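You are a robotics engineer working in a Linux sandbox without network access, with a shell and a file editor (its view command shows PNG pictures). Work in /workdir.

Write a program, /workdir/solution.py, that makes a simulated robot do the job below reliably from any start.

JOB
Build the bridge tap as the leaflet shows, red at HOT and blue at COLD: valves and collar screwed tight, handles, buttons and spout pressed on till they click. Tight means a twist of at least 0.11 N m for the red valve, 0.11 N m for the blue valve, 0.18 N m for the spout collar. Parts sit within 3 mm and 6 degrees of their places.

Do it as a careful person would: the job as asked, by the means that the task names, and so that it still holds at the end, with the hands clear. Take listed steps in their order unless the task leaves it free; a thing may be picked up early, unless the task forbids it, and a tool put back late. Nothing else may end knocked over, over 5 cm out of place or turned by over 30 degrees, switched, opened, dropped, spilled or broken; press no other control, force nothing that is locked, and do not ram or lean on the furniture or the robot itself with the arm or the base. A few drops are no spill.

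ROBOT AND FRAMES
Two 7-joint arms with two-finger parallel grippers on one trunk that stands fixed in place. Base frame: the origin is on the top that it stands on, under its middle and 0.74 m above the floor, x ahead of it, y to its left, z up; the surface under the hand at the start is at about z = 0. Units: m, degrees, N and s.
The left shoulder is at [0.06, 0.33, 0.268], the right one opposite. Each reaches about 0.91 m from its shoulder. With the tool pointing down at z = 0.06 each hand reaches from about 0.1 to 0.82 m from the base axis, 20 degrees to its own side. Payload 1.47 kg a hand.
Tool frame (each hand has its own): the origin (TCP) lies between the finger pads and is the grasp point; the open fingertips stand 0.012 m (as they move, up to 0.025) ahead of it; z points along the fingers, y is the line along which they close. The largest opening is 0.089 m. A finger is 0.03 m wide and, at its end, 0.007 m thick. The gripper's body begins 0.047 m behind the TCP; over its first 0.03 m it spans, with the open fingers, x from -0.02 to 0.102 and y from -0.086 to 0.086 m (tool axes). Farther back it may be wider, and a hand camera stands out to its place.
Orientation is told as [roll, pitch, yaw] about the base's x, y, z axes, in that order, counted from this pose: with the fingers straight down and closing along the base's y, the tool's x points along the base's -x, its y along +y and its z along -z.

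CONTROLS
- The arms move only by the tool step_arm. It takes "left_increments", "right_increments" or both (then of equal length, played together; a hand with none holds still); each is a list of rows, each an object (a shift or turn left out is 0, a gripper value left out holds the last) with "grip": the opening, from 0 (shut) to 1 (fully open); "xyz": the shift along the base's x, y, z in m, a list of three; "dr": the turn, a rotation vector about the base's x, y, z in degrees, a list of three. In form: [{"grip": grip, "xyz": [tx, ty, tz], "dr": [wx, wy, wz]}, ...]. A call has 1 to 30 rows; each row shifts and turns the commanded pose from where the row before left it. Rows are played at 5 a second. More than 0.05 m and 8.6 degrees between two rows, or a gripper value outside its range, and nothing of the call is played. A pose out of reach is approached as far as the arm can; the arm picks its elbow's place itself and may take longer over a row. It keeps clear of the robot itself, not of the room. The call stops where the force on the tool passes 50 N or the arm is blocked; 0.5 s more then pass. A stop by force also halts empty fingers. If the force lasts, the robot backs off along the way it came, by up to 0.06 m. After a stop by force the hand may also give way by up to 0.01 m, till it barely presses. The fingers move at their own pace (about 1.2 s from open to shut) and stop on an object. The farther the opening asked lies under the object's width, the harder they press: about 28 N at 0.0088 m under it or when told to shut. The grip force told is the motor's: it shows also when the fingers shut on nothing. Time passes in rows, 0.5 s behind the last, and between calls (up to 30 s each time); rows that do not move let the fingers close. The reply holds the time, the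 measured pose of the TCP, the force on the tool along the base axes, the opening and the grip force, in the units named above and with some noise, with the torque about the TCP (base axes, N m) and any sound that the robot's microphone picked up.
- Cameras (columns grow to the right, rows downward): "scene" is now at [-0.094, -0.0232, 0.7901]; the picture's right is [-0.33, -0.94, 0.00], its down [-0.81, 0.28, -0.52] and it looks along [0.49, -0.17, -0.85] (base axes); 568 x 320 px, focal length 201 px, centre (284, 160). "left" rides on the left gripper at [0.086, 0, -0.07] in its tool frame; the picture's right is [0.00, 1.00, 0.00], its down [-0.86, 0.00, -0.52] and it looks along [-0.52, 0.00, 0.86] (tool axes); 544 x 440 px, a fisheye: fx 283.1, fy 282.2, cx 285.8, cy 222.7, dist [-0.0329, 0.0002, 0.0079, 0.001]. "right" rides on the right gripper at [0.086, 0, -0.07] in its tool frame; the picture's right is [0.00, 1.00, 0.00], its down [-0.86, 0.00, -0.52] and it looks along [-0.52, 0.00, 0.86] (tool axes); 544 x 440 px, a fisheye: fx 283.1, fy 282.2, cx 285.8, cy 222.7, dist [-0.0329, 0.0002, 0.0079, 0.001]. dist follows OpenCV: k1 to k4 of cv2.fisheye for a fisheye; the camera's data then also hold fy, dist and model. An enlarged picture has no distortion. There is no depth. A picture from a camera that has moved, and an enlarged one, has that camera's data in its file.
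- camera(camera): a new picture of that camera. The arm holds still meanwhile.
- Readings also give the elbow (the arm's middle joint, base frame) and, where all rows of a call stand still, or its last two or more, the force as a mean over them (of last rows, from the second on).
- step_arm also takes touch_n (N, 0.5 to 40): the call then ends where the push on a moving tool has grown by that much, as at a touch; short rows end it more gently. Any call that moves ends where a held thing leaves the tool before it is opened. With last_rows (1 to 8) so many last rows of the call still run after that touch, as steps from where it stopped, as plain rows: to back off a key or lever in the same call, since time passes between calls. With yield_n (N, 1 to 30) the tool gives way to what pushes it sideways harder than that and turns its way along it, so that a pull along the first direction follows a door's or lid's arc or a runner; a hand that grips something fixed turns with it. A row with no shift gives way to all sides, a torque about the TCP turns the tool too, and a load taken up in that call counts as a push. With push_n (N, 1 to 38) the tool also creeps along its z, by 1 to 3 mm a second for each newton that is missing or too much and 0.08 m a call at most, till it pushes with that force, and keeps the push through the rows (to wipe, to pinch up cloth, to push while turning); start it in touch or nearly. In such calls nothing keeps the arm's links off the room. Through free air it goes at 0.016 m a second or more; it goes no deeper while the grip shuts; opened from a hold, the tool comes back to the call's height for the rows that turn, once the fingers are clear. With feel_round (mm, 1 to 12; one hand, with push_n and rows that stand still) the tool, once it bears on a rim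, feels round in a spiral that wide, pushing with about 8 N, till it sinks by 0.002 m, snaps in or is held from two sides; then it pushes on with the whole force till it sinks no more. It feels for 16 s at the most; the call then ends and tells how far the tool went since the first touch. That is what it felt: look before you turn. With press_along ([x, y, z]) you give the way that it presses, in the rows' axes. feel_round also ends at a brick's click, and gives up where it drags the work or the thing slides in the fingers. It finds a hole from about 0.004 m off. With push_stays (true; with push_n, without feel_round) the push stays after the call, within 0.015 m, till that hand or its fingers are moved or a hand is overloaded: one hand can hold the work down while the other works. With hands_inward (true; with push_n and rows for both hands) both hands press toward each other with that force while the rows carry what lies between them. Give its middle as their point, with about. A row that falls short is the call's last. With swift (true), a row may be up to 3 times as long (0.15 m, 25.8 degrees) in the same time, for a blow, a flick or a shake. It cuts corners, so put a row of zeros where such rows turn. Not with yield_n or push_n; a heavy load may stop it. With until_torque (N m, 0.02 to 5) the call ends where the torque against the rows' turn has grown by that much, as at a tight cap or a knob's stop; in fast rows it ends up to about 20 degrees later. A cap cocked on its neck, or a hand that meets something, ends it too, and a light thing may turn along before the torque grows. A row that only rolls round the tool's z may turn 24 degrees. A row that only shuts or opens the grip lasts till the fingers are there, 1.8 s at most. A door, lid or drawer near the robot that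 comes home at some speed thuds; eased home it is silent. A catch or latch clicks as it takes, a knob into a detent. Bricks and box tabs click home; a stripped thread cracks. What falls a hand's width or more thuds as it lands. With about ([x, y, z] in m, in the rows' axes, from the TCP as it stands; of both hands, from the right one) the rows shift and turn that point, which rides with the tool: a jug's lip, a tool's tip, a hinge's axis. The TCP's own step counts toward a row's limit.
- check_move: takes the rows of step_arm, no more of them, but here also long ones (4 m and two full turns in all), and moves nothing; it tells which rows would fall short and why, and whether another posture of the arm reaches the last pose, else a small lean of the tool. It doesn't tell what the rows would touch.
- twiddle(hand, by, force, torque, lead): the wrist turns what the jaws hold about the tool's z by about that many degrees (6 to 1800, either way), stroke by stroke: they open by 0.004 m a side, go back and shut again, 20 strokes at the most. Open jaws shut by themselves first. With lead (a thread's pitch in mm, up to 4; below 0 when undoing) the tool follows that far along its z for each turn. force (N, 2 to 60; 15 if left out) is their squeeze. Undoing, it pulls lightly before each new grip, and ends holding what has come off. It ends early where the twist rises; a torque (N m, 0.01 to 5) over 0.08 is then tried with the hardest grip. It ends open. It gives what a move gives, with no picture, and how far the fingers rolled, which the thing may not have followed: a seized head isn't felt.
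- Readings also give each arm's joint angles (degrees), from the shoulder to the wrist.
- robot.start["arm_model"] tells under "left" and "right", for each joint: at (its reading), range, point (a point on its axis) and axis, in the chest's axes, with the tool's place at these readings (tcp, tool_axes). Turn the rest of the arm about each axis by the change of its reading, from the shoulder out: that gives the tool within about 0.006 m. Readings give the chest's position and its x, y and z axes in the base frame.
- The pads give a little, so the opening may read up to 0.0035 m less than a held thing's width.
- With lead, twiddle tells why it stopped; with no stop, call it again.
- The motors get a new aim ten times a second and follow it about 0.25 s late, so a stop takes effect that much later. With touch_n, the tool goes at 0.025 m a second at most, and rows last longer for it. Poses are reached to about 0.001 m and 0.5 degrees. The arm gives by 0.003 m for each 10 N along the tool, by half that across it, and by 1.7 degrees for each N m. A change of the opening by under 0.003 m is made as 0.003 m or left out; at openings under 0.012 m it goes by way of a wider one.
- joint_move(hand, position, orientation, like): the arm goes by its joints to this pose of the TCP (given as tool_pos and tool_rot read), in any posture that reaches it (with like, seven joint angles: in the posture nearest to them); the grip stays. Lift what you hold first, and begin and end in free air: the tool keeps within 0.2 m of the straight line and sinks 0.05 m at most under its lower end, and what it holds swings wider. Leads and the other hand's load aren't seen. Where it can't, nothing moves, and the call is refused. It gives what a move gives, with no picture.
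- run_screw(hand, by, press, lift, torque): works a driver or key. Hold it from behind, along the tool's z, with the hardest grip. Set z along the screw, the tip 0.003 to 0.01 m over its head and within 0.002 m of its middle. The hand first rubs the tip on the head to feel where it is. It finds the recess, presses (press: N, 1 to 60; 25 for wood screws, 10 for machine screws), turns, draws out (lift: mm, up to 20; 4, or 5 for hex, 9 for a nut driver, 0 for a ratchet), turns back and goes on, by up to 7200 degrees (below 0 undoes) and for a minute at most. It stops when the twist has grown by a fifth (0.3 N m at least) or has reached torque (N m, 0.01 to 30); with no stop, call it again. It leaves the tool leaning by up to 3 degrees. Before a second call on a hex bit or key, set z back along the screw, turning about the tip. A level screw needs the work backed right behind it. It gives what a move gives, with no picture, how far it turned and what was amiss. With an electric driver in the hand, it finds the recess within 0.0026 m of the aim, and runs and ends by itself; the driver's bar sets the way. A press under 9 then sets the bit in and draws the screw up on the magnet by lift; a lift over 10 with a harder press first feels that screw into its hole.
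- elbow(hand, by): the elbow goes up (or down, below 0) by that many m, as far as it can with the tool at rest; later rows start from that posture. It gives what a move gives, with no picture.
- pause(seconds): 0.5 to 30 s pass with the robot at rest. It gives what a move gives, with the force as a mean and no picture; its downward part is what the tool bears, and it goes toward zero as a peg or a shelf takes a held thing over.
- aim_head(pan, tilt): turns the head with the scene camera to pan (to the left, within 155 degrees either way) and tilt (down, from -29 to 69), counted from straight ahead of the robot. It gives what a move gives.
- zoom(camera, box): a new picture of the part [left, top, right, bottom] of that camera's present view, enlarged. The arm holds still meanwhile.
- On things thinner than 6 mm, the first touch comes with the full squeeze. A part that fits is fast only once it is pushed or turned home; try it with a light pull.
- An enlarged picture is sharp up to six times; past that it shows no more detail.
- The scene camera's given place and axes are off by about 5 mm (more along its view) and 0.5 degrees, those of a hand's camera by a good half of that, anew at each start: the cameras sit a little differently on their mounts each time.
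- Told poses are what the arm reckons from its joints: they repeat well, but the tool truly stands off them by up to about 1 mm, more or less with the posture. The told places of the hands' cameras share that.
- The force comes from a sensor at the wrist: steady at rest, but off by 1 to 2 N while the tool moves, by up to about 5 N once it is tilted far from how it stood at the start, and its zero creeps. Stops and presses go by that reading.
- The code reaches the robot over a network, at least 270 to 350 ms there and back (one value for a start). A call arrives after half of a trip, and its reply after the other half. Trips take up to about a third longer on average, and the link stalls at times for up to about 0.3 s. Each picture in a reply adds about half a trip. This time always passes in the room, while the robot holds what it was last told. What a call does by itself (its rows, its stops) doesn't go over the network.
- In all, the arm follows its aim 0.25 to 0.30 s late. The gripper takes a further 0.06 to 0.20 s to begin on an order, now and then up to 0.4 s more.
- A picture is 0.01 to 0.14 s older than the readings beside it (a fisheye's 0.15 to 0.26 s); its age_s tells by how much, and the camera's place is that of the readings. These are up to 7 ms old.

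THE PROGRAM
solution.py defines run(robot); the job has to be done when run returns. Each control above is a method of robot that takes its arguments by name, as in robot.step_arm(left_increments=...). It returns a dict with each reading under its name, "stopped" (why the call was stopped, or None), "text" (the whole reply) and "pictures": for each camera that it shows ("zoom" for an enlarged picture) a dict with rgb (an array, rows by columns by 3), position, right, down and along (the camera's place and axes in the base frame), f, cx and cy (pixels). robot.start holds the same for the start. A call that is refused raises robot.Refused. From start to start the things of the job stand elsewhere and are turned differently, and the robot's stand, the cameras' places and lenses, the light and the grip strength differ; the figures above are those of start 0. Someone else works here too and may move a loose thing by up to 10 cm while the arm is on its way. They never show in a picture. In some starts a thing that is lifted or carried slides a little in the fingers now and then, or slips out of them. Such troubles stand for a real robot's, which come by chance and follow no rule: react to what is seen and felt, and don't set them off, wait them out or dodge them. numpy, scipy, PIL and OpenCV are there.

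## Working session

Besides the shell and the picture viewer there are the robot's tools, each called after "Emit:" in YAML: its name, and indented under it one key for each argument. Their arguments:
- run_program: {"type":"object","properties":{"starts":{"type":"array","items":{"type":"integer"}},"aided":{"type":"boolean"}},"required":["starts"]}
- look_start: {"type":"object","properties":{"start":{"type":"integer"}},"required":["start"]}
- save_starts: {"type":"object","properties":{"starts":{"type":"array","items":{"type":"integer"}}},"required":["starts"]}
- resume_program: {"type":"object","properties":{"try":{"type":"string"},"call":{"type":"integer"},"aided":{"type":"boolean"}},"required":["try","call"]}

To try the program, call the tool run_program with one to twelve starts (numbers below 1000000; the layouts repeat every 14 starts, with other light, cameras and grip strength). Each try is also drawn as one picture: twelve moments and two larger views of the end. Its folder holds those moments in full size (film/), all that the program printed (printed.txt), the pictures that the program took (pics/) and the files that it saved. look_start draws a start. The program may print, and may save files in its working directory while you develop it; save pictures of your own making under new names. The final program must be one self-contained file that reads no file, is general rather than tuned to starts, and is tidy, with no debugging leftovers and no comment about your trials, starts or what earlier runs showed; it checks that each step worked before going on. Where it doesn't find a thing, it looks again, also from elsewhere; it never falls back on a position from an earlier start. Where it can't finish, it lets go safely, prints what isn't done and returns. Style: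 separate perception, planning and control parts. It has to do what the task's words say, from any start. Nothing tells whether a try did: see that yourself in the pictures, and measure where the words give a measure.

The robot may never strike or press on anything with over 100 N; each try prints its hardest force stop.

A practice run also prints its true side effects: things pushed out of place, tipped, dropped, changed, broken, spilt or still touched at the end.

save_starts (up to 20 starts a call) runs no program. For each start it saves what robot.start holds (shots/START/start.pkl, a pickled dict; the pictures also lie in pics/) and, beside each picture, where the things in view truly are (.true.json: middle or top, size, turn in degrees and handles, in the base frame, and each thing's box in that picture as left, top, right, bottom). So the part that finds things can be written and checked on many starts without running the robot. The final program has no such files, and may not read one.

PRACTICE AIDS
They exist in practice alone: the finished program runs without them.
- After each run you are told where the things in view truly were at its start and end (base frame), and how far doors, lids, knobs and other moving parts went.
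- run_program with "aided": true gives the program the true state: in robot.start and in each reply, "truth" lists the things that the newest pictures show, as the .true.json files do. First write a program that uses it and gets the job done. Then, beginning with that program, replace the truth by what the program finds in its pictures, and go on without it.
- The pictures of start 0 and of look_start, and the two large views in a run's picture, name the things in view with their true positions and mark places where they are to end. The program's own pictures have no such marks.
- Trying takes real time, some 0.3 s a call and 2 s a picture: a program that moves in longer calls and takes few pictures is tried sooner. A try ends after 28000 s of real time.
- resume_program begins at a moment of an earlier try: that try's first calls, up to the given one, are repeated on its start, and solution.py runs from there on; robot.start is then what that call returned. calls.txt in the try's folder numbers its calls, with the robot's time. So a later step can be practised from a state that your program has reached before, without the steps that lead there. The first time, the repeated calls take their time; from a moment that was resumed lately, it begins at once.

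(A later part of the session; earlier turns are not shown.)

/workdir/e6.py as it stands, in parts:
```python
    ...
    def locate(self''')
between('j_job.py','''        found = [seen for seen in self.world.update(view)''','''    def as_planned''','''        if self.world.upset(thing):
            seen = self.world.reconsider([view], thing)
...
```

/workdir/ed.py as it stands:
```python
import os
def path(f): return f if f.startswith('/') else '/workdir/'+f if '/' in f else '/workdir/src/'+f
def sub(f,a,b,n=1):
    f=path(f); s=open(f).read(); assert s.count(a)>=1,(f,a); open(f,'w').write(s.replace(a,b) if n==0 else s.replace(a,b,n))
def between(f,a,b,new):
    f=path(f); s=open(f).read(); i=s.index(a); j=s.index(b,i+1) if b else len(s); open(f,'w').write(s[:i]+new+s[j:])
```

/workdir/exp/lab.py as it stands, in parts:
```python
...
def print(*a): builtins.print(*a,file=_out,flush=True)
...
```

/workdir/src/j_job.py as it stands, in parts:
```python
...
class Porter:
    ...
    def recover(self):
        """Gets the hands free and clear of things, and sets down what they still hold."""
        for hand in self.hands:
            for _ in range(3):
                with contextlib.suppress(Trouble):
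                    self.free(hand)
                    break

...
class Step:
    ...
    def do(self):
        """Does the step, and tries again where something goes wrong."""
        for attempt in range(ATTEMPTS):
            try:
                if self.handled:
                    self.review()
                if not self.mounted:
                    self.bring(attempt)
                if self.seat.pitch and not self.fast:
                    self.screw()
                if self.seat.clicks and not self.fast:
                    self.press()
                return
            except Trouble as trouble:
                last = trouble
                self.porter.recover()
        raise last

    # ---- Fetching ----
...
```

Emit:
run_program:
  starts: [56,57,58,59,60,61]
  aided: false

```text
start 56: the program ran to its end; ended at 1536 s after 849 calls; force stops 0; side effects: none; picture: runs/035_start56/film.png
truly, at the start (base frame, m): valve shroud middle [0.413, -0.673, 0.016], turned -138.0 degrees; valve shroud middle [0.315, -0.503, 0.016], turned 49.0 degrees; nylon bush middle [0.271, -0.341, 0.013], turned -16.0 degrees; red valve middle [0.173, -0.208, 0.012], turned -105.0 degrees; cross handle middle [0.067, -0.176, 0.011], turned -37.0 degrees; red index button middle [0.294, -0.117, 0.008], turned -53.0 degrees; blue valve middle [0.138, -0.073, 0.012], turned -141.0 degrees; cross handle middle [0.125, 0.043, 0.011], turned -45.0 degrees; blue index button middle [0.303, -0.062, 0.008], turned 56.0 degrees; spout collar middle [0.413, -0.165, 0.013], turned -97.0 degrees; swan neck spout middle [0.719, -0.425, 0.092], turned 45.0 degrees; leaflet middle [0.534, -0.062, 0.133], turned -47.0 degrees; spout block middle [0.703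, -0.41, 0.02], turned 45.0 degrees; valve block middle [0.141, -0.141, 0.01], turned -45.0 degrees
truly, at the end (base frame, m): valve shroud middle [0.404, -0.361, 0.131], turned -114.0 degrees; valve shroud middle [0.277, -0.233, 0.131], turned 74.0 degrees; nylon bush middle [0.34, -0.297, 0.127], turned 9.0 degrees; red valve middle [0.276, -0.233, 0.128], turned 10.0 degrees; cross handle middle [0.276, -0.233, 0.161], turned 45.0 degrees; red index button middle [0.276, -0.233, 0.175], turned -66.0 degrees; blue valve middle [0.403, -0.361, 0.128], turned -175.0 degrees; cross handle middle [0.403, -0.361, 0.161], turned -135.0 degrees; blue index button middle [0.403, -0.361, 0.175], turned -1.0 degrees; spout collar middle [0.339, -0.297, 0.132], turned -30.0 degrees; swan neck spout middle [0.304, -0.332, 0.199], turned -45.0 degrees
The tap is built.

start 57: the program ran to its end; ended at 1269 s after 697 calls; force stops 0; side effects: none; picture: runs/035_start57/film.png
truly, at the start (base frame, m): valve shroud middle [0.108, -0.185, 0.016], turned 39.0 degrees; valve shroud middle [0.371, -0.097, 0.016], turned 42.0 degrees; nylon bush middle [0.535, -0.325, 0.013], turned 41.0 degrees; red valve middle [0.113, 0.092, 0.012], turned -107.0 degrees; cross handle middle [0.226, 0.371, 0.011], turned -83.0 degrees; red index button middle [0.299, 0.042, 0.008], turned -1.0 degrees; blue valve middle [0.115, 0.192, 0.012], turned -179.0 degrees; cross handle middle [0.379, 0.111, 0.011], turned 74.0 degrees; blue index button middle [0.291, 0.095, 0.008], turned -177.0 degrees; spout collar middle [0.305, -0.199, 0.013], turned 147.0 degrees; swan neck spout middle [0.219, -0.471, 0.092], turned -35.0 degrees; leaflet middle [0.573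, 0.011, 0.133], turned -81.0 degrees; valve block middle [0.2, 0.2, 0.01], turned -90.0 degrees; spout block middle [0.231, -0.453, 0.02], turned -35.0 degrees
truly, at the end (base frame, m): valve shroud middle [0.23, -0.14, 0.131], turned 58.0 degrees; valve shroud middle [0.23, 0.04, 0.131], turned 62.0 degrees; nylon bush middle [0.23, -0.05, 0.127], turned 103.0 degrees; red valve middle [0.23, 0.04, 0.128], turned -120.0 degrees; cross handle middle [0.23, 0.04, 0.161], turned -90.0 degrees; red index button middle [0.23, 0.04, 0.175], turned -21.0 degrees; blue valve middle [0.23, -0.14, 0.128], turned -62.0 degrees; cross handle middle [0.23, -0.14, 0.161], turned 90.0 degrees; blue index button middle [0.23, -0.14, 0.175], turned 163.0 degrees; spout collar middle [0.23, -0.05, 0.133], turned 129.0 degrees; swan neck spout middle [0.181, -0.051, 0.199], turned -89.0 degrees; spout block middle [0.231, -0.453, 0.02], turned -35.0 degrees
The tap is built.

start 58: the program ran to its end; ended at 2269 s after 1281 calls; force stops 0; side effects: none; picture: runs/035_start58/film.png
truly, at the start (base frame, m): valve shroud middle [0.189, -0.573, 0.016], turned 59.0 degrees; valve shroud middle [0.388, -0.447, 0.016], turned 158.0 degrees; nylon bush middle [0.188, -0.452, 0.013], turned 63.0 degrees; red valve middle [0.12, 0.01, 0.012], turned -49.0 degrees; cross handle middle [0.203, 0.194, 0.011], turned 30.0 degrees; red index button middle [0.396, -0.056, 0.008], turned 78.0 degrees; blue valve middle [0.18, 0.077, 0.012], turned 78.0 degrees; cross handle middle [0.382, 0.031, 0.011], turned 180.0 degrees; blue index button middle [0.28, -0.018, 0.008], turned -91.0 degrees; spout collar middle [0.307, -0.355, 0.013], turned -40.0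 degrees; swan neck spout middle [0.32, -0.667, 0.092], turned 29.0 degrees; leaflet middle [0.57, -0.151, 0.133], turned -92.0 degrees; spout block middle [0.309, -0.648, 0.02], turned 29.0 degrees; valve block middle [0.202, 0.005, 0.01], turned -100.0 degrees
truly, at the end (base frame, m): valve shroud middle [0.23, -0.16, 0.131], turned 158.0 degrees; valve shroud middle [0.229, -0.34, 0.131], turned -24.0 degrees; red valve middle [0.23, -0.16, 0.128], turned -120.0 degrees; cross handle middle [0.23, -0.34, 0.161], turned 180.0 degrees; red index button middle [0.23, -0.16, 0.175], turned 63.0 degrees; blue valve middle [0.23, -0.34, 0.128], turned -6.0 degrees; cross handle middle [0.23, -0.16, 0.161], turned -180.0 degrees; blue index button middle [0.23, -0.34, 0.175], turned -71.0 degrees; spout collar middle [0.23, -0.25, 0.133], turned -22.0 degrees; swan neck spout middle [0.181, -0.25, 0.199], turned -90.0 degrees; leaflet middle [0.57, -0.151, 0.133], turned -92.0 degrees
The tap is built.

start 59: the program ran to its end; ended at 1757 s after 996 calls; force stops 0; side effects: none; picture: runs/035_start59/film.png
truly, at the start (base frame, m): valve shroud middle [0.39, -0.142, 0.016], turned -138.0 degrees; valve shroud middle [0.599, -0.341, 0.016], turned 57.0 degrees; nylon bush middle [0.421, -0.445, 0.013], turned -55.0 degrees; red valve middle [0.223, -0.179, 0.012], turned 111.0 degrees; cross handle middle [0.028, -0.208, 0.011], turned 84.0 degrees; red index button middle [0.314, -0.072, 0.008], turned -61.0 degrees; blue valve middle [0.141, -0.056, 0.012], turned 37.0 degrees; cross handle middle [0.171, 0.032, 0.011], turned 55.0 degrees; blue index button middle [0.213, -0.066, 0.008], turned 149.0 degrees; spout collar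 middle [0.52, -0.412, 0.013], turned -120.0 degrees; swan neck spout middle [0.618, -0.562, 0.092], turned 23.0 degrees; leaflet middle [0.575, -0.031, 0.133], turned -28.0 degrees; spout block middle [0.609, -0.542, 0.02], turned 23.0 degrees; valve block middle [0.133, -0.108, 0.01], turned -32.0 degrees
truly, at the end (base frame, m): valve shroud middle [0.277, -0.233, 0.131], turned -151.0 degrees; valve shroud middle [0.404, -0.361, 0.131], turned 41.0 degrees; nylon bush middle [0.339, -0.297, 0.127], turned -30.0 degrees; red valve middle [0.276, -0.233, 0.128], turned 4.0 degrees; cross handle middle [0.403, -0.361, 0.161], turned -134.0 degrees; red index button middle [0.276, -0.233, 0.175], turned -84.0 degrees; blue valve middle [0.403, -0.361, 0.128], turned 105.0 degrees; cross handle middle [0.276, -0.233, 0.161], turned 45.0 degrees; blue index button middle [0.403, -0.361, 0.175], turned 94.0 degrees; spout collar middle [0.339, -0.297, 0.132], turned -56.0 degrees; swan neck spout middle [0.304, -0.331, 0.199], turned -46.0 degrees
The tap is built.

start 60: the program ran to its end; ended at 1247 s after 715 calls; force stops 0; side effects: none; picture: runs/035_start60/film.png
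truly, at the start (base frame, m): valve shroud middle [0.159, -0.151, 0.016], turned 4.0 degrees; valve shroud middle [0.178, -0.378, 0.016], turned -108.0 degrees; nylon bush middle [0.147, -0.098, 0.013], turned -77.0 degrees; red valve middle [0.12, 0.173, 0.012], turned -142.0 degrees; cross handle middle [0.191, 0.393, 0.011], turned -107.0 degrees; red index button middle [0.309, 0.017, 0.008], turned -170.0 degrees; blue valve middle [0.264, 0.226, 0.012], turned -2.0 degrees; cross handle middle [0.282, 0.297, 0.011], turned -61.0 degrees; blue index button middle [0.305, 0.136, 0.008], turned -6.0 degrees; spout collar middle [0.298, -0.271, 0.013], turned -148.0 degrees; swan neck spout middle [0.361, -0.427, 0.092], turned -27.0 degrees; leaflet middle [0.54, -0.07, 0.133], turned -87.0 degrees; valve block middle [0.2, 0.2, 0.01], turned -90.0 degrees; spout block middle [0.371, -0.408, 0.02], turned -27.0 degrees
truly, at the end (base frame, m): valve shroud middle [0.23, -0.14, 0.131], turned 24.0 degrees; valve shroud middle [0.23, 0.04, 0.131], turned -128.0 degrees; nylon bush middle [0.23, -0.05, 0.127], turned -58.0 degrees; red valve middle [0.23, 0.04, 0.128], turned -40.0 degrees; cross handle middle [0.23, -0.14, 0.161], turned 180.0 degrees; red index button middle [0.23, 0.04, 0.175], turned 170.0 degrees; blue valve middle [0.23, -0.14, 0.128], turned -39.0 degrees; cross handle middle [0.23, 0.04, 0.161], turned -90.0 degrees; blue index button middle [0.23, -0.14, 0.175], turned -64.0 degrees; spout collar middle [0.23, -0.05, 0.132], turned -128.0 degrees; swan neck spout middle [0.181, -0.05, 0.199], turned -90.0 degrees
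The tap is built.

start 61: the program ran to its end; ended at 1447 s after 832 calls; force stops 0; side effects: none; picture: runs/035_start61/film.png
truly, at the start (base frame, m): valve shroud middle [0.006, -0.539, 0.016], turned -163.0 degrees; valve shroud middle [0.056, -0.176, 0.016], turned 7.0 degrees; nylon bush middle [0.389, -0.366, 0.013], turned 46.0 degrees; red valve middle [0.212, 0.037, 0.041], turned -95.0 degrees; cross handle middle [0.095, 0.207, 0.011], turned 19.0 degrees; red index button middle [0.28, 0.078, 0.008], turned -87.0 degrees; blue valve middle [0.127, 0.092, 0.012], turned 116.0 degrees; cross handle middle [0.457, 0.145, 0.011], turned 69.0 degrees; blue index button middle [0.406, 0.072, 0.008], turned -68.0 degrees; spout collar middle [0.292, -0.344, 0.013], turned -136.0 degrees; swan neck spout middle [0.262, -0.579, 0.092], turned -21.0 degrees; leaflet middle [0.548, -0.243, 0.133], turned -93.0 degrees; spout block middle [0.27, -0.558, 0.02], turned -21.0 degrees; valve block middle [0.214, 0.065, 0.01], turned -95.0 degrees
truly, at the end (base frame, m): valve shroud middle [0.231, -0.24, 0.131], turned 96.0 degrees; valve shroud middle [0.23, -0.06, 0.131], turned 26.0 degrees; nylon bush middle [0.231, -0.15, 0.127], turned 106.0 degrees; red valve middle [0.23, -0.06, 0.128], turned -100.0 degrees; cross handle middle [0.23, -0.24, 0.161], turned -90.0 degrees; red index button middle [0.23, -0.06, 0.175], turned -108.0 degrees; blue valve middle [0.23, -0.24, 0.128], turned -40.0 degrees; cross handle middle [0.23, -0.06, 0.161], turned 0.0 degrees; blue index button middle [0.23, -0.24, 0.175], turned 99.0 degrees; spout collar middle [0.23, -0.15, 0.133], turned -112.0 degrees; swan neck spout middle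 [0.181, -0.149, 0.199], turned -91.0 degrees; spout block middle [0.269, -0.558, 0.02], turned -20.0 degrees
The tap is built.
```

View /workdir/runs/035_start58/film.png

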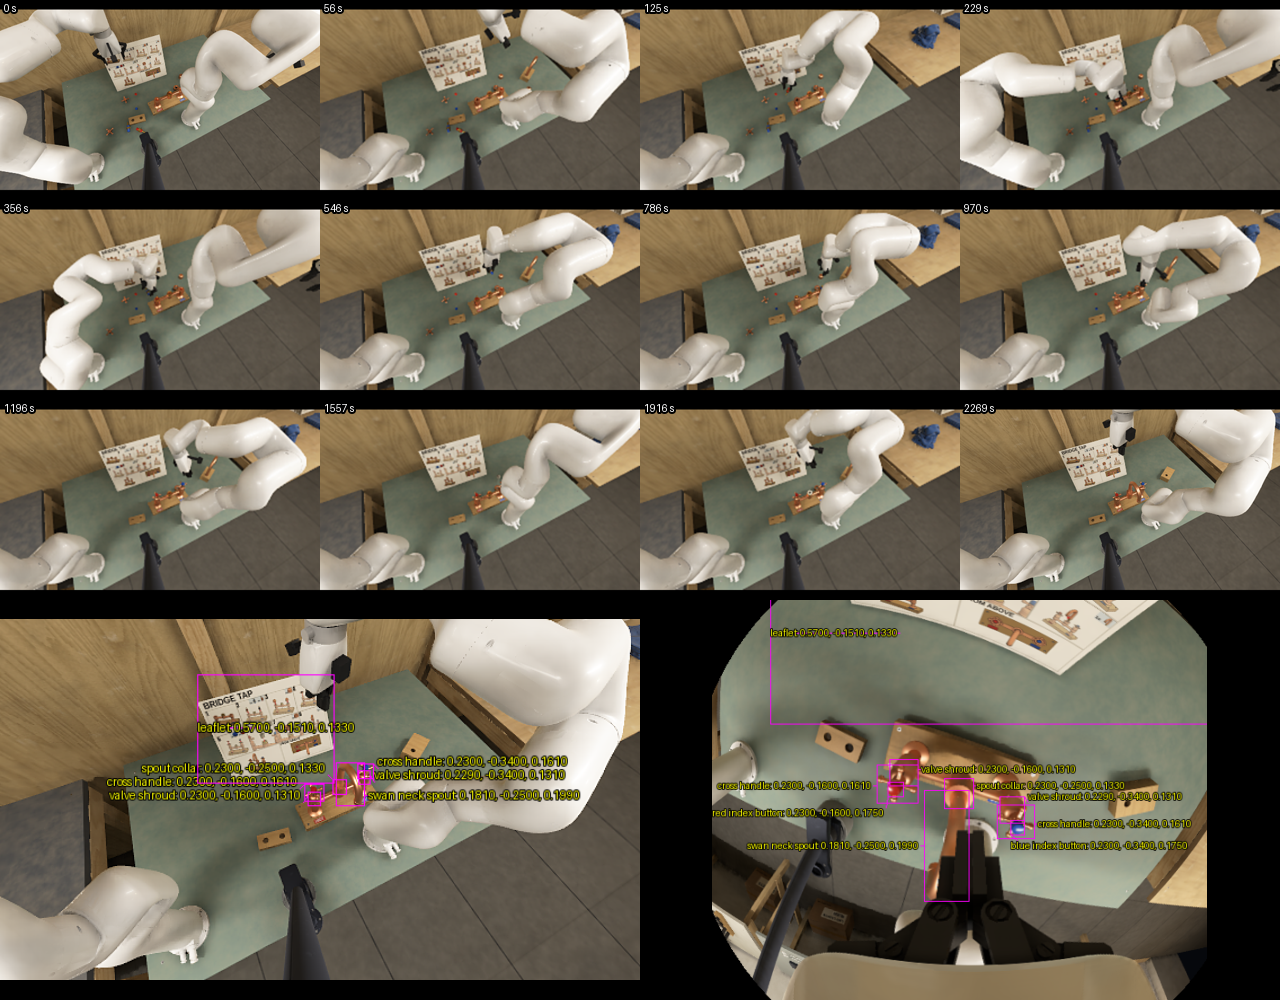

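```bash
cd /workdir && ls runs/035_start58 && head -30 runs/035_start58/calls.txt && cat runs/035_start58/printed.txt && ls runs/035_start58/film
```

```text
calls.txt
film
film.png
pics
printed.txt
solution.py
1 7.3 s joint_move
2 8.4 s step_arm
3 10.9 s step_arm
4 14.3 s joint_move
5 17.6 s joint_move
6 18.7 s step_arm
7 20.8 s step_arm
8 21.8 s step_arm
9 22.1 s zoom
10 24.1 s step_arm
11 25.2 s step_arm
12 25.5 s zoom
13 27.4 s step_arm
14 28.4 s step_arm
15 28.7 s zoom
16 30.6 s zoom
17 31.1 s zoom
18 31.6 s zoom
19 32.1 s zoom
20 36.3 s joint_move
21 38.7 s joint_move
22 39.8 s step_arm
23 41.9 s step_arm
24 44.5 s joint_move
25 46.4 s joint_move
26 49.0 s joint_move
27 50.1 s step_arm
28 52.1 s step_arm
29 53.2 s step_arm
30 53.5 s zoom
The tap is built.
00_0s.png
01_56s.png
02_125s.png
03_229s.png
04_356s.png
05_546s.png
06_786s.png
07_970s.png
08_1196s.png
09_1557s.png
10_1916s.png
11_2269s.png
```

```bash
cd /workdir && python3 - <<'E'
from ed import *
sub('j_job.py','''                last = trouble
                self.porter.recover()
''','''                last = trouble
                print(f"Setback with the {self.seat.name}: {trouble}.")
                self.porter.recover()
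''')
E
./mk.sh; grep -n "Setback" solution.py; sed -n '/^SEATS/,/^$/p' solution.py
```

```text
2727:                print(f"Setback with the {self.seat.name}: {trouble}.")
SEATS = (Seat(RED_VALVE, 1, 0.115, 0.108, 0.101, 0.095, pitch=0.002, tight=0.11),
         Seat(BLUE_VALVE, -1, 0.115, 0.108, 0.101, 0.095, pitch=0.002, tight=0.11),
         Seat(SHROUD, 1, 0.161, 0.116, 0.115, 0.115),
         Seat(SHROUD, -1, 0.161, 0.116, 0.115, 0.115),
         Seat(HANDLE, 1, 0.161, 0.151, 0.151, 0.1498, clicks=True),
         Seat(HANDLE, -1, 0.161, 0.151, 0.151, 0.1498, clicks=True),
         Seat(RED_BUTTON, 1, 0.172, 0.1685, 0.1682, 0.167, clicks=True),
         Seat(BLUE_BUTTON, -1, 0.172, 0.1685, 0.1682, 0.167, clicks=True),
         Seat(BUSH, 0, 0.1296, 0.119, 0.114, 0.114),
         Seat(COLLAR, 0, 0.139, 0.1245, 0.1245, 0.12, pitch=0.0015, tight=0.18),
         Seat(SPOUT, 0, 0.1453, 0.1165, 0.1165, 0.1155, clicks=True))
```

Emit:
run_program:
  starts: [62,63,64,65,66,67,68,69]
  aided: false

```text
start 62: the program ran to its end; ended at 1490 s after 823 calls; force stops 0; side effects: none; picture: runs/036_start62/film.png
truly, at the start (base frame, m): valve shroud middle [0.207, -0.257, 0.016], turned -38.0 degrees; valve shroud middle [0.351, -0.069, 0.016], turned 45.0 degrees; nylon bush middle [0.253, -0.468, 0.013], turned 16.0 degrees; red valve middle [0.08, 0.135, 0.012], turned 32.0 degrees; cross handle middle [0.209, 0.378, 0.011], turned 112.0 degrees; red index button middle [0.322, 0.192, 0.008], turned 164.0 degrees; blue valve middle [0.053, 0.221, 0.012], turned -68.0 degrees; cross handle middle [0.35, 0.389, 0.011], turned 128.0 degrees; blue index button middle [0.353, 0.233, 0.008], turned -3.0 degrees; spout collar middle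 [0.323, -0.227, 0.013], turned 165.0 degrees; swan neck spout middle [0.384, -0.395, 0.092], turned 37.0 degrees; leaflet middle [0.502, 0.052, 0.133], turned -87.0 degrees; spout block middle [0.371, -0.377, 0.02], turned 37.0 degrees; valve block middle [0.118, 0.174, 0.01], turned -76.0 degrees
truly, at the end (base frame, m): valve shroud middle [0.231, 0.04, 0.131], turned 102.0 degrees; valve shroud middle [0.231, -0.139, 0.131], turned 24.0 degrees; nylon bush middle [0.23, -0.05, 0.127], turned -81.0 degrees; red valve middle [0.23, 0.04, 0.128], turned -39.0 degrees; cross handle middle [0.23, -0.14, 0.161], turned -90.0 degrees; red index button middle [0.23, 0.04, 0.175], turned 105.0 degrees; blue valve middle [0.23, -0.14, 0.128], turned -39.0 degrees; cross handle middle [0.23, 0.04, 0.161], turned 93.0 degrees; blue index button middle [0.23, -0.14, 0.175], turned -23.0 degrees; spout collar middle [0.23, -0.05, 0.133], turned -175.0 degrees; swan neck spout middle [0.181, -0.05, 0.199], turned -90.0 degrees
Setback with the blue valve at COLD: the right hand fell short.
Setback with the nylon bush: the nylon bush did not come between the fingers as it should.
The tap is built.

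start 63: the program ran to its end; ended at 1636 s after 830 calls; force stops 0; side effects: none; picture: runs/036_start63/film.png
truly, at the start (base frame, m): valve shroud middle [0.128, -0.615, 0.016], turned 63.0 degrees; valve shroud middle [0.086, -0.458, 0.016], turned 165.0 degrees; nylon bush middle [0.381, -0.43, 0.013], turned -54.0 degrees; red valve middle [0.128, -0.072, 0.012], turned -173.0 degrees; cross handle middle [0.171, 0.145, 0.011], turned 37.0 degrees; red index button middle [0.275, -0.01, 0.008], turned 16.0 degrees; blue valve middle [0.146, -0.001, 0.012], turned -18.0 degrees; cross handle middle [0.278, 0.1, 0.011], turned -9.0 degrees; blue index button middle [0.313, -0.022, 0.008], turned 179.0 degrees; spout collar middle [0.292, -0.445, 0.013], turned -168.0 degrees; swan neck spout middle [0.371, -0.635, 0.092], turned -3.0 degrees; leaflet middle [0.487, -0.167, 0.133], turned -84.0 degrees; valve block middle [0.2, 0.0, 0.01], turned -90.0 degrees
truly, at the end (base frame, m): valve shroud middle [0.23, -0.161, 0.131], turned 163.0 degrees; valve shroud middle [0.231, -0.34, 0.131], turned -95.0 degrees; nylon bush middle [0.231, -0.25, 0.127], turned -116.0 degrees; red valve middle [0.23, -0.16, 0.128], turned 0.0 degrees; cross handle middle [0.23, -0.16, 0.161], turned 0.0 degrees; red index button middle [0.23, -0.16, 0.175], turned -2.0 degrees; blue valve middle [0.23, -0.34, 0.128], turned -18.0 degrees; cross handle middle [0.23, -0.34, 0.161], turned 90.0 degrees; blue index button middle [0.23, -0.34, 0.175], turned 47.0 degrees; spout collar middle [0.23, -0.25, 0.133], turned -106.0 degrees; swan neck spout middle [0.181, -0.251, 0.199], turned -89.0 degrees; leaflet middle [0.487, -0.167, 0.133],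 turned -84.0 degrees
Setback with the swan neck spout: the swan neck spout is not on its seat.
Setback with the swan neck spout: the swan neck spout is not on its seat.
Setback with the swan neck spout: the swan neck spout is not on its seat.
Setback with the swan neck spout: the swan neck spout is not on its seat.
Setback with the swan neck spout: the swan neck spout is not on its seat.
The tap is built.

start 64: the program ran to its end; ended at 1430 s after 805 calls; force stops 0; side effects: none; picture: runs/036_start64/film.png
truly, at the start (base frame, m): valve shroud middle [0.469, -0.286, 0.016], turned 77.0 degrees; valve shroud middle [0.563, -0.299, 0.016], turned -111.0 degrees; nylon bush middle [0.367, -0.61, 0.013], turned 139.0 degrees; red valve middle [0.186, -0.214, 0.012], turned 123.0 degrees; cross handle middle [0.013, -0.197, 0.011], turned -112.0 degrees; red index button middle [0.308, -0.02, 0.008], turned 40.0 degrees; blue valve middle [0.087, -0.152, 0.041], turned -36.0 degrees; cross handle middle [0.137, 0.053, 0.011], turned 90.0 degrees; blue index button middle [0.116, -0.069, 0.008], turned 69.0 degrees; spout collar middle [0.444, -0.483, 0.013], turned -122.0 degrees; swan neck spout middle [0.732, -0.44, 0.092], turned 83.0 degrees; leaflet middle [0.549, -0.021, 0.133], turned -59.0 degrees; spout block middle [0.71, -0.437, 0.02], turned 83.0 degrees; valve block middle [0.11, -0.168, 0.01], turned -36.0 degrees
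truly, at the end (base frame, m): valve shroud middle [0.403, -0.36, 0.131], turned 62.0 degrees; valve shroud middle [0.276, -0.233, 0.131], turned -46.0 degrees; nylon bush middle [0.339, -0.297, 0.127], turned -160.0 degrees; red valve middle [0.276, -0.233, 0.128], turned 8.0 degrees; cross handle middle [0.403, -0.361, 0.161], turned -45.0 degrees; red index button middle [0.276, -0.233, 0.175], turned 41.0 degrees; blue valve middle [0.403, -0.361, 0.128], turned -2.0 degrees; cross handle middle [0.276, -0.233, 0.161], turned 45.0 degrees; blue index button middle [0.403, -0.361, 0.175], turned -26.0 degrees; spout collar middle [0.339, -0.297, 0.133], turned -12.0 degrees; swan neck spout middle [0.305, -0.332, 0.199], turned -44.0 degrees
Setback with the red valve at HOT: the red valve slipped out of the fingers.
The tap is built.

start 65: the program ran to its end; ended at 1651 s after 938 calls; force stops 0; side effects: none; picture: runs/036_start65/film.png
truly, at the start (base frame, m): valve shroud middle [0.421, -0.497, 0.016], turned 8.0 degrees; valve shroud middle [0.09, -0.718, 0.016], turned 24.0 degrees; nylon bush middle [0.117, -0.629, 0.013], turned 83.0 degrees; red valve middle [0.161, -0.067, 0.014], turned -154.0 degrees; cross handle middle [0.221, 0.141, 0.011], turned -136.0 degrees; red index button middle [0.32, -0.152, 0.008], turned -61.0 degrees; blue valve middle [0.218, 0.003, 0.012], turned 15.0 degrees; cross handle middle [0.371, 0.08, 0.011], turned 64.0 degrees; blue index button middle [0.313, -0.004, 0.008], turned -74.0 degrees; spout collar middle [0.183, -0.48, 0.013], turned 55.0 degrees; swan neck spout middle [0.359, -0.621, 0.092], turned -34.0 degrees; leaflet middle [0.57, -0.217, 0.133], turned -109.0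 degrees; valve block middle [0.18, -0.017, 0.01], turned -66.0 degrees; spout block middle [0.371, -0.603, 0.02], turned -34.0 degrees
truly, at the end (base frame, m): valve shroud middle [0.229, -0.16, 0.131], turned -52.0 degrees; valve shroud middle [0.23, -0.341, 0.131], turned -159.0 degrees; red valve middle [0.23, -0.16, 0.128], turned -141.0 degrees; cross handle middle [0.23, -0.16, 0.161], turned 89.0 degrees; red index button middle [0.23, -0.16, 0.175], turned -75.0 degrees; blue valve middle [0.23, -0.34, 0.128], turned -60.0 degrees; cross handle middle [0.23, -0.34, 0.161], turned -90.0 degrees; blue index button middle [0.23, -0.34, 0.175], turned 114.0 degrees; spout collar middle [0.23, -0.25, 0.133], turned 117.0 degrees; swan neck spout middle [0.181, -0.25, 0.199], turned -90.0 degrees; leaflet middle [0.57, -0.217, 0.133], turned -109.0 degrees
Setback with the valve shroud at COLD: the valve shroud slipped out of the fingers.
Setback with the valve shroud at COLD: the valve shroud slipped out of the fingers.
The tap is built.

start 66: the program ran to its end; ended at 1337 s after 751 calls; force stops 0; side effects: none; picture: runs/036_start66/film.png
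truly, at the start (base frame, m): valve shroud middle [0.161, -0.06, 0.016], turned 126.0 degrees; valve shroud middle [0.346, -0.181, 0.016], turned -164.0 degrees; nylon bush middle [0.155, -0.212, 0.013], turned -19.0 degrees; red valve middle [0.141, 0.142, 0.012], turned -26.0 degrees; cross handle middle [0.29, 0.396, 0.011], turned 110.0 degrees; red index button middle [0.141, 0.004, 0.008], turned 96.0 degrees; blue valve middle [0.275, 0.291, 0.012], turned 28.0 degrees; cross handle middle [0.407, 0.347, 0.011], turned 66.0 degrees; blue index button middle [0.354, 0.252, 0.008], turned -123.0 degrees; spout collar middle [0.199, -0.324, 0.013], turned -38.0 degrees; swan neck spout middle [0.356, -0.465, 0.092], turned 14.0 degrees; leaflet middle [0.556, -0.026, 0.133], turned -101.0 degrees; valve block middle [0.259, 0.223, 0.01], turned -67.0 degrees
truly, at the end (base frame, m): valve shroud middle [0.23, -0.14, 0.131], turned 66.0 degrees; valve shroud middle [0.23, 0.041, 0.131], turned -144.0 degrees; nylon bush middle [0.23, -0.05, 0.127], turned -37.0 degrees; red valve middle [0.23, 0.04, 0.128], turned -139.0 degrees; cross handle middle [0.23, -0.14, 0.161], turned -90.0 degrees; red index button middle [0.23, 0.04, 0.175], turned 148.0 degrees; blue valve middle [0.23, -0.14, 0.128], turned -60.0 degrees; cross handle middle [0.23, 0.04, 0.161], turned 0.0 degrees; blue index button middle [0.23, -0.14, 0.175], turned 178.0 degrees; spout collar middle [0.23, -0.05, 0.133], turned -94.0 degrees; swan neck spout middle [0.181, -0.05, 0.199], turned -90.0 degrees
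Setback with the swan neck spout: the tap was not made out.
The tap is built.

start 67: the program ran to its end; ended at 1546 s after 847 calls; force stops 0; side effects: none; picture: runs/036_start67/film.png
truly, at the start (base frame, m): valve shroud middle [0.308, -0.295, 0.016], turned -93.0 degrees; valve shroud middle [0.09, -0.664, 0.016], turned 180.0 degrees; nylon bush middle [0.181, -0.491, 0.013], turned 1.0 degrees; red valve middle [0.105, -0.072, 0.012], turned -35.0 degrees; cross handle middle [0.172, 0.173, 0.011], turned 58.0 degrees; red index button middle [0.305, -0.091, 0.008], turned 160.0 degrees; blue valve middle [0.118, -0.014, 0.012], turned -149.0 degrees; cross handle middle [0.376, 0.07, 0.011], turned -27.0 degrees; blue index button middle [0.241, -0.095, 0.008], turned 171.0 degrees; spout collar middle [0.297, -0.407, 0.013], turned 65.0 degrees; swan neck spout middle [0.259, -0.687, 0.092], turned 6.0 degrees; leaflet middle [0.466, -0.224, 0.133], turned -84.0 degrees; valve block middle [0.2, 0.0, 0.01], turned -90.0 degrees; spout block middle [0.256, -0.665, 0.02], turned 6.0 degrees
truly, at the end (base frame, m): valve shroud middle [0.23, -0.341, 0.131], turned -32.0 degrees; valve shroud middle [0.23, -0.161, 0.131], turned -38.0 degrees; nylon bush middle [0.23, -0.25, 0.127], turned 81.0 degrees; red valve middle [0.23, -0.16, 0.128], turned -40.0 degrees; cross handle middle [0.23, -0.34, 0.161], turned -180.0 degrees; red index button middle [0.23, -0.16, 0.175], turned 141.0 degrees; blue valve middle [0.23, -0.34, 0.128], turned -42.0 degrees; cross handle middle [0.23, -0.16, 0.161], turned -90.0 degrees; blue index button middle [0.23, -0.34, 0.175], turned 70.0 degrees; spout collar middle [0.23,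 -0.25, 0.133], turned 127.0 degrees; swan neck spout middle [0.181, -0.248, 0.199], turned -92.0 degrees; leaflet middle [0.466, -0.224, 0.133], turned -84.0 degrees
Setback with the blue valve at COLD: the blue valve did not come between the fingers as it should.
The tap is built.

start 68: the program ran to its end; ended at 1424 s after 808 calls; force stops 0; side effects: none; picture: runs/036_start68/film.png
truly, at the start (base frame, m): valve shroud middle [0.116, -0.194, 0.016], turned 114.0 degrees; valve shroud middle [0.069, -0.529, 0.016], turned -103.0 degrees; nylon bush middle [0.122, -0.593, 0.013], turned -84.0 degrees; red valve middle [0.237, -0.079, 0.012], turned -109.0 degrees; cross handle middle [0.153, 0.192, 0.011], turned -176.0 degrees; red index button middle [0.313, -0.226, 0.008], turned -17.0 degrees; blue valve middle [0.144, 0.047, 0.012], turned 167.0 degrees; cross handle middle [0.356, 0.119, 0.011], turned -104.0 degrees; blue index button middle [0.279, 0.005, 0.008], turned -102.0 degrees; spout collar middle [0.377, -0.463, 0.013], turned -82.0 degrees; swan neck spout middle [0.388, -0.631, 0.092], turned 23.0 degrees; spout block middle [0.38, -0.61, 0.02], turned 23.0 degrees; valve block middle [0.2, 0.0, 0.01], turned -90.0 degrees; leaflet middle [0.559, -0.264, 0.133], turned -91.0 degrees
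truly, at the end (base frame, m): valve shroud middle [0.23, -0.339, 0.131], turned 54.0 degrees; valve shroud middle [0.231, -0.16, 0.131], turned 77.0 degrees; nylon bush middle [0.23, -0.25, 0.127], turned -24.0 degrees; red valve middle [0.23, -0.16, 0.128], turned -27.0 degrees; cross handle middle [0.23, -0.34, 0.161], turned 0.0 degrees; red index button middle [0.23, -0.16, 0.175], turned -37.0 degrees; blue valve middle [0.23, -0.34, 0.128], turned -60.0 degrees; cross handle middle [0.23, -0.16, 0.161], turned 180.0 degrees; blue index button middle [0.23, -0.34, 0.175], turned -64.0 degrees; spout collar middle [0.23, -0.25, 0.132], turned -114.0 degrees; swan neck spout middle [0.181, -0.25, 0.199], turned -90.0 degrees; leaflet middle [0.559, -0.264, 0.133], turned -91.0 degrees
Setback with the blue index button at COLD: the blue index button at COLD does not sit right.
The tap is built.

start 69: the program ran to its end; ended at 1555 s after 871 calls; force stops 0; side effects: none; picture: runs/036_start69/film.png
truly, at the start (base frame, m): valve shroud middle [0.323, -0.323, 0.016], turned -83.0 degrees; valve shroud middle [0.385, -0.358, 0.016], turned -6.0 degrees; nylon bush middle [0.065, -0.527, 0.013], turned -58.0 degrees; red valve middle [0.115, -0.012, 0.012], turned 59.0 degrees; cross handle middle [0.265, 0.201, 0.011], turned 29.0 degrees; red index button middle [0.331, -0.141, 0.008], turned 74.0 degrees; blue valve middle [0.128, 0.059, 0.012], turned 26.0 degrees; cross handle middle [0.343, 0.026, 0.011], turned -178.0 degrees; blue index button middle [0.381, -0.056, 0.008], turned 143.0 degrees; spout collar middle [0.323, -0.398, 0.013], turned -106.0 degrees; swan neck spout middle [0.326, -0.609, 0.092], turned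 14.0 degrees; leaflet middle [0.582, -0.257, 0.133], turned -91.0 degrees; valve block middle [0.184, 0.01, 0.01], turned -85.0 degrees; spout block middle [0.321, -0.587, 0.02], turned 14.0 degrees
truly, at the end (base frame, m): valve shroud middle [0.229, -0.16, 0.131], turned -65.0 degrees; valve shroud middle [0.229, -0.34, 0.131], turned -83.0 degrees; red valve middle [0.23, -0.16, 0.128], turned -40.0 degrees; cross handle middle [0.23, -0.16, 0.161], turned 0.0 degrees; red index button middle [0.23, -0.16, 0.175], turned 62.0 degrees; blue valve middle [0.23, -0.34, 0.128], turned -60.0 degrees; cross handle middle [0.23, -0.34, 0.161], turned -90.0 degrees; blue index button middle [0.23, -0.34, 0.175], turned 0.0 degrees; spout collar middle [0.23, -0.25, 0.132], turned -144.0 degrees; swan neck spout middle [0.181, -0.25, 0.199], turned -89.0 degrees; leaflet middle [0.582, -0.257, 0.133], turned -91.0 degrees
Setback with the cross handle at HOT: the cross handle slipped out of the fingers.
The tap is built.
```

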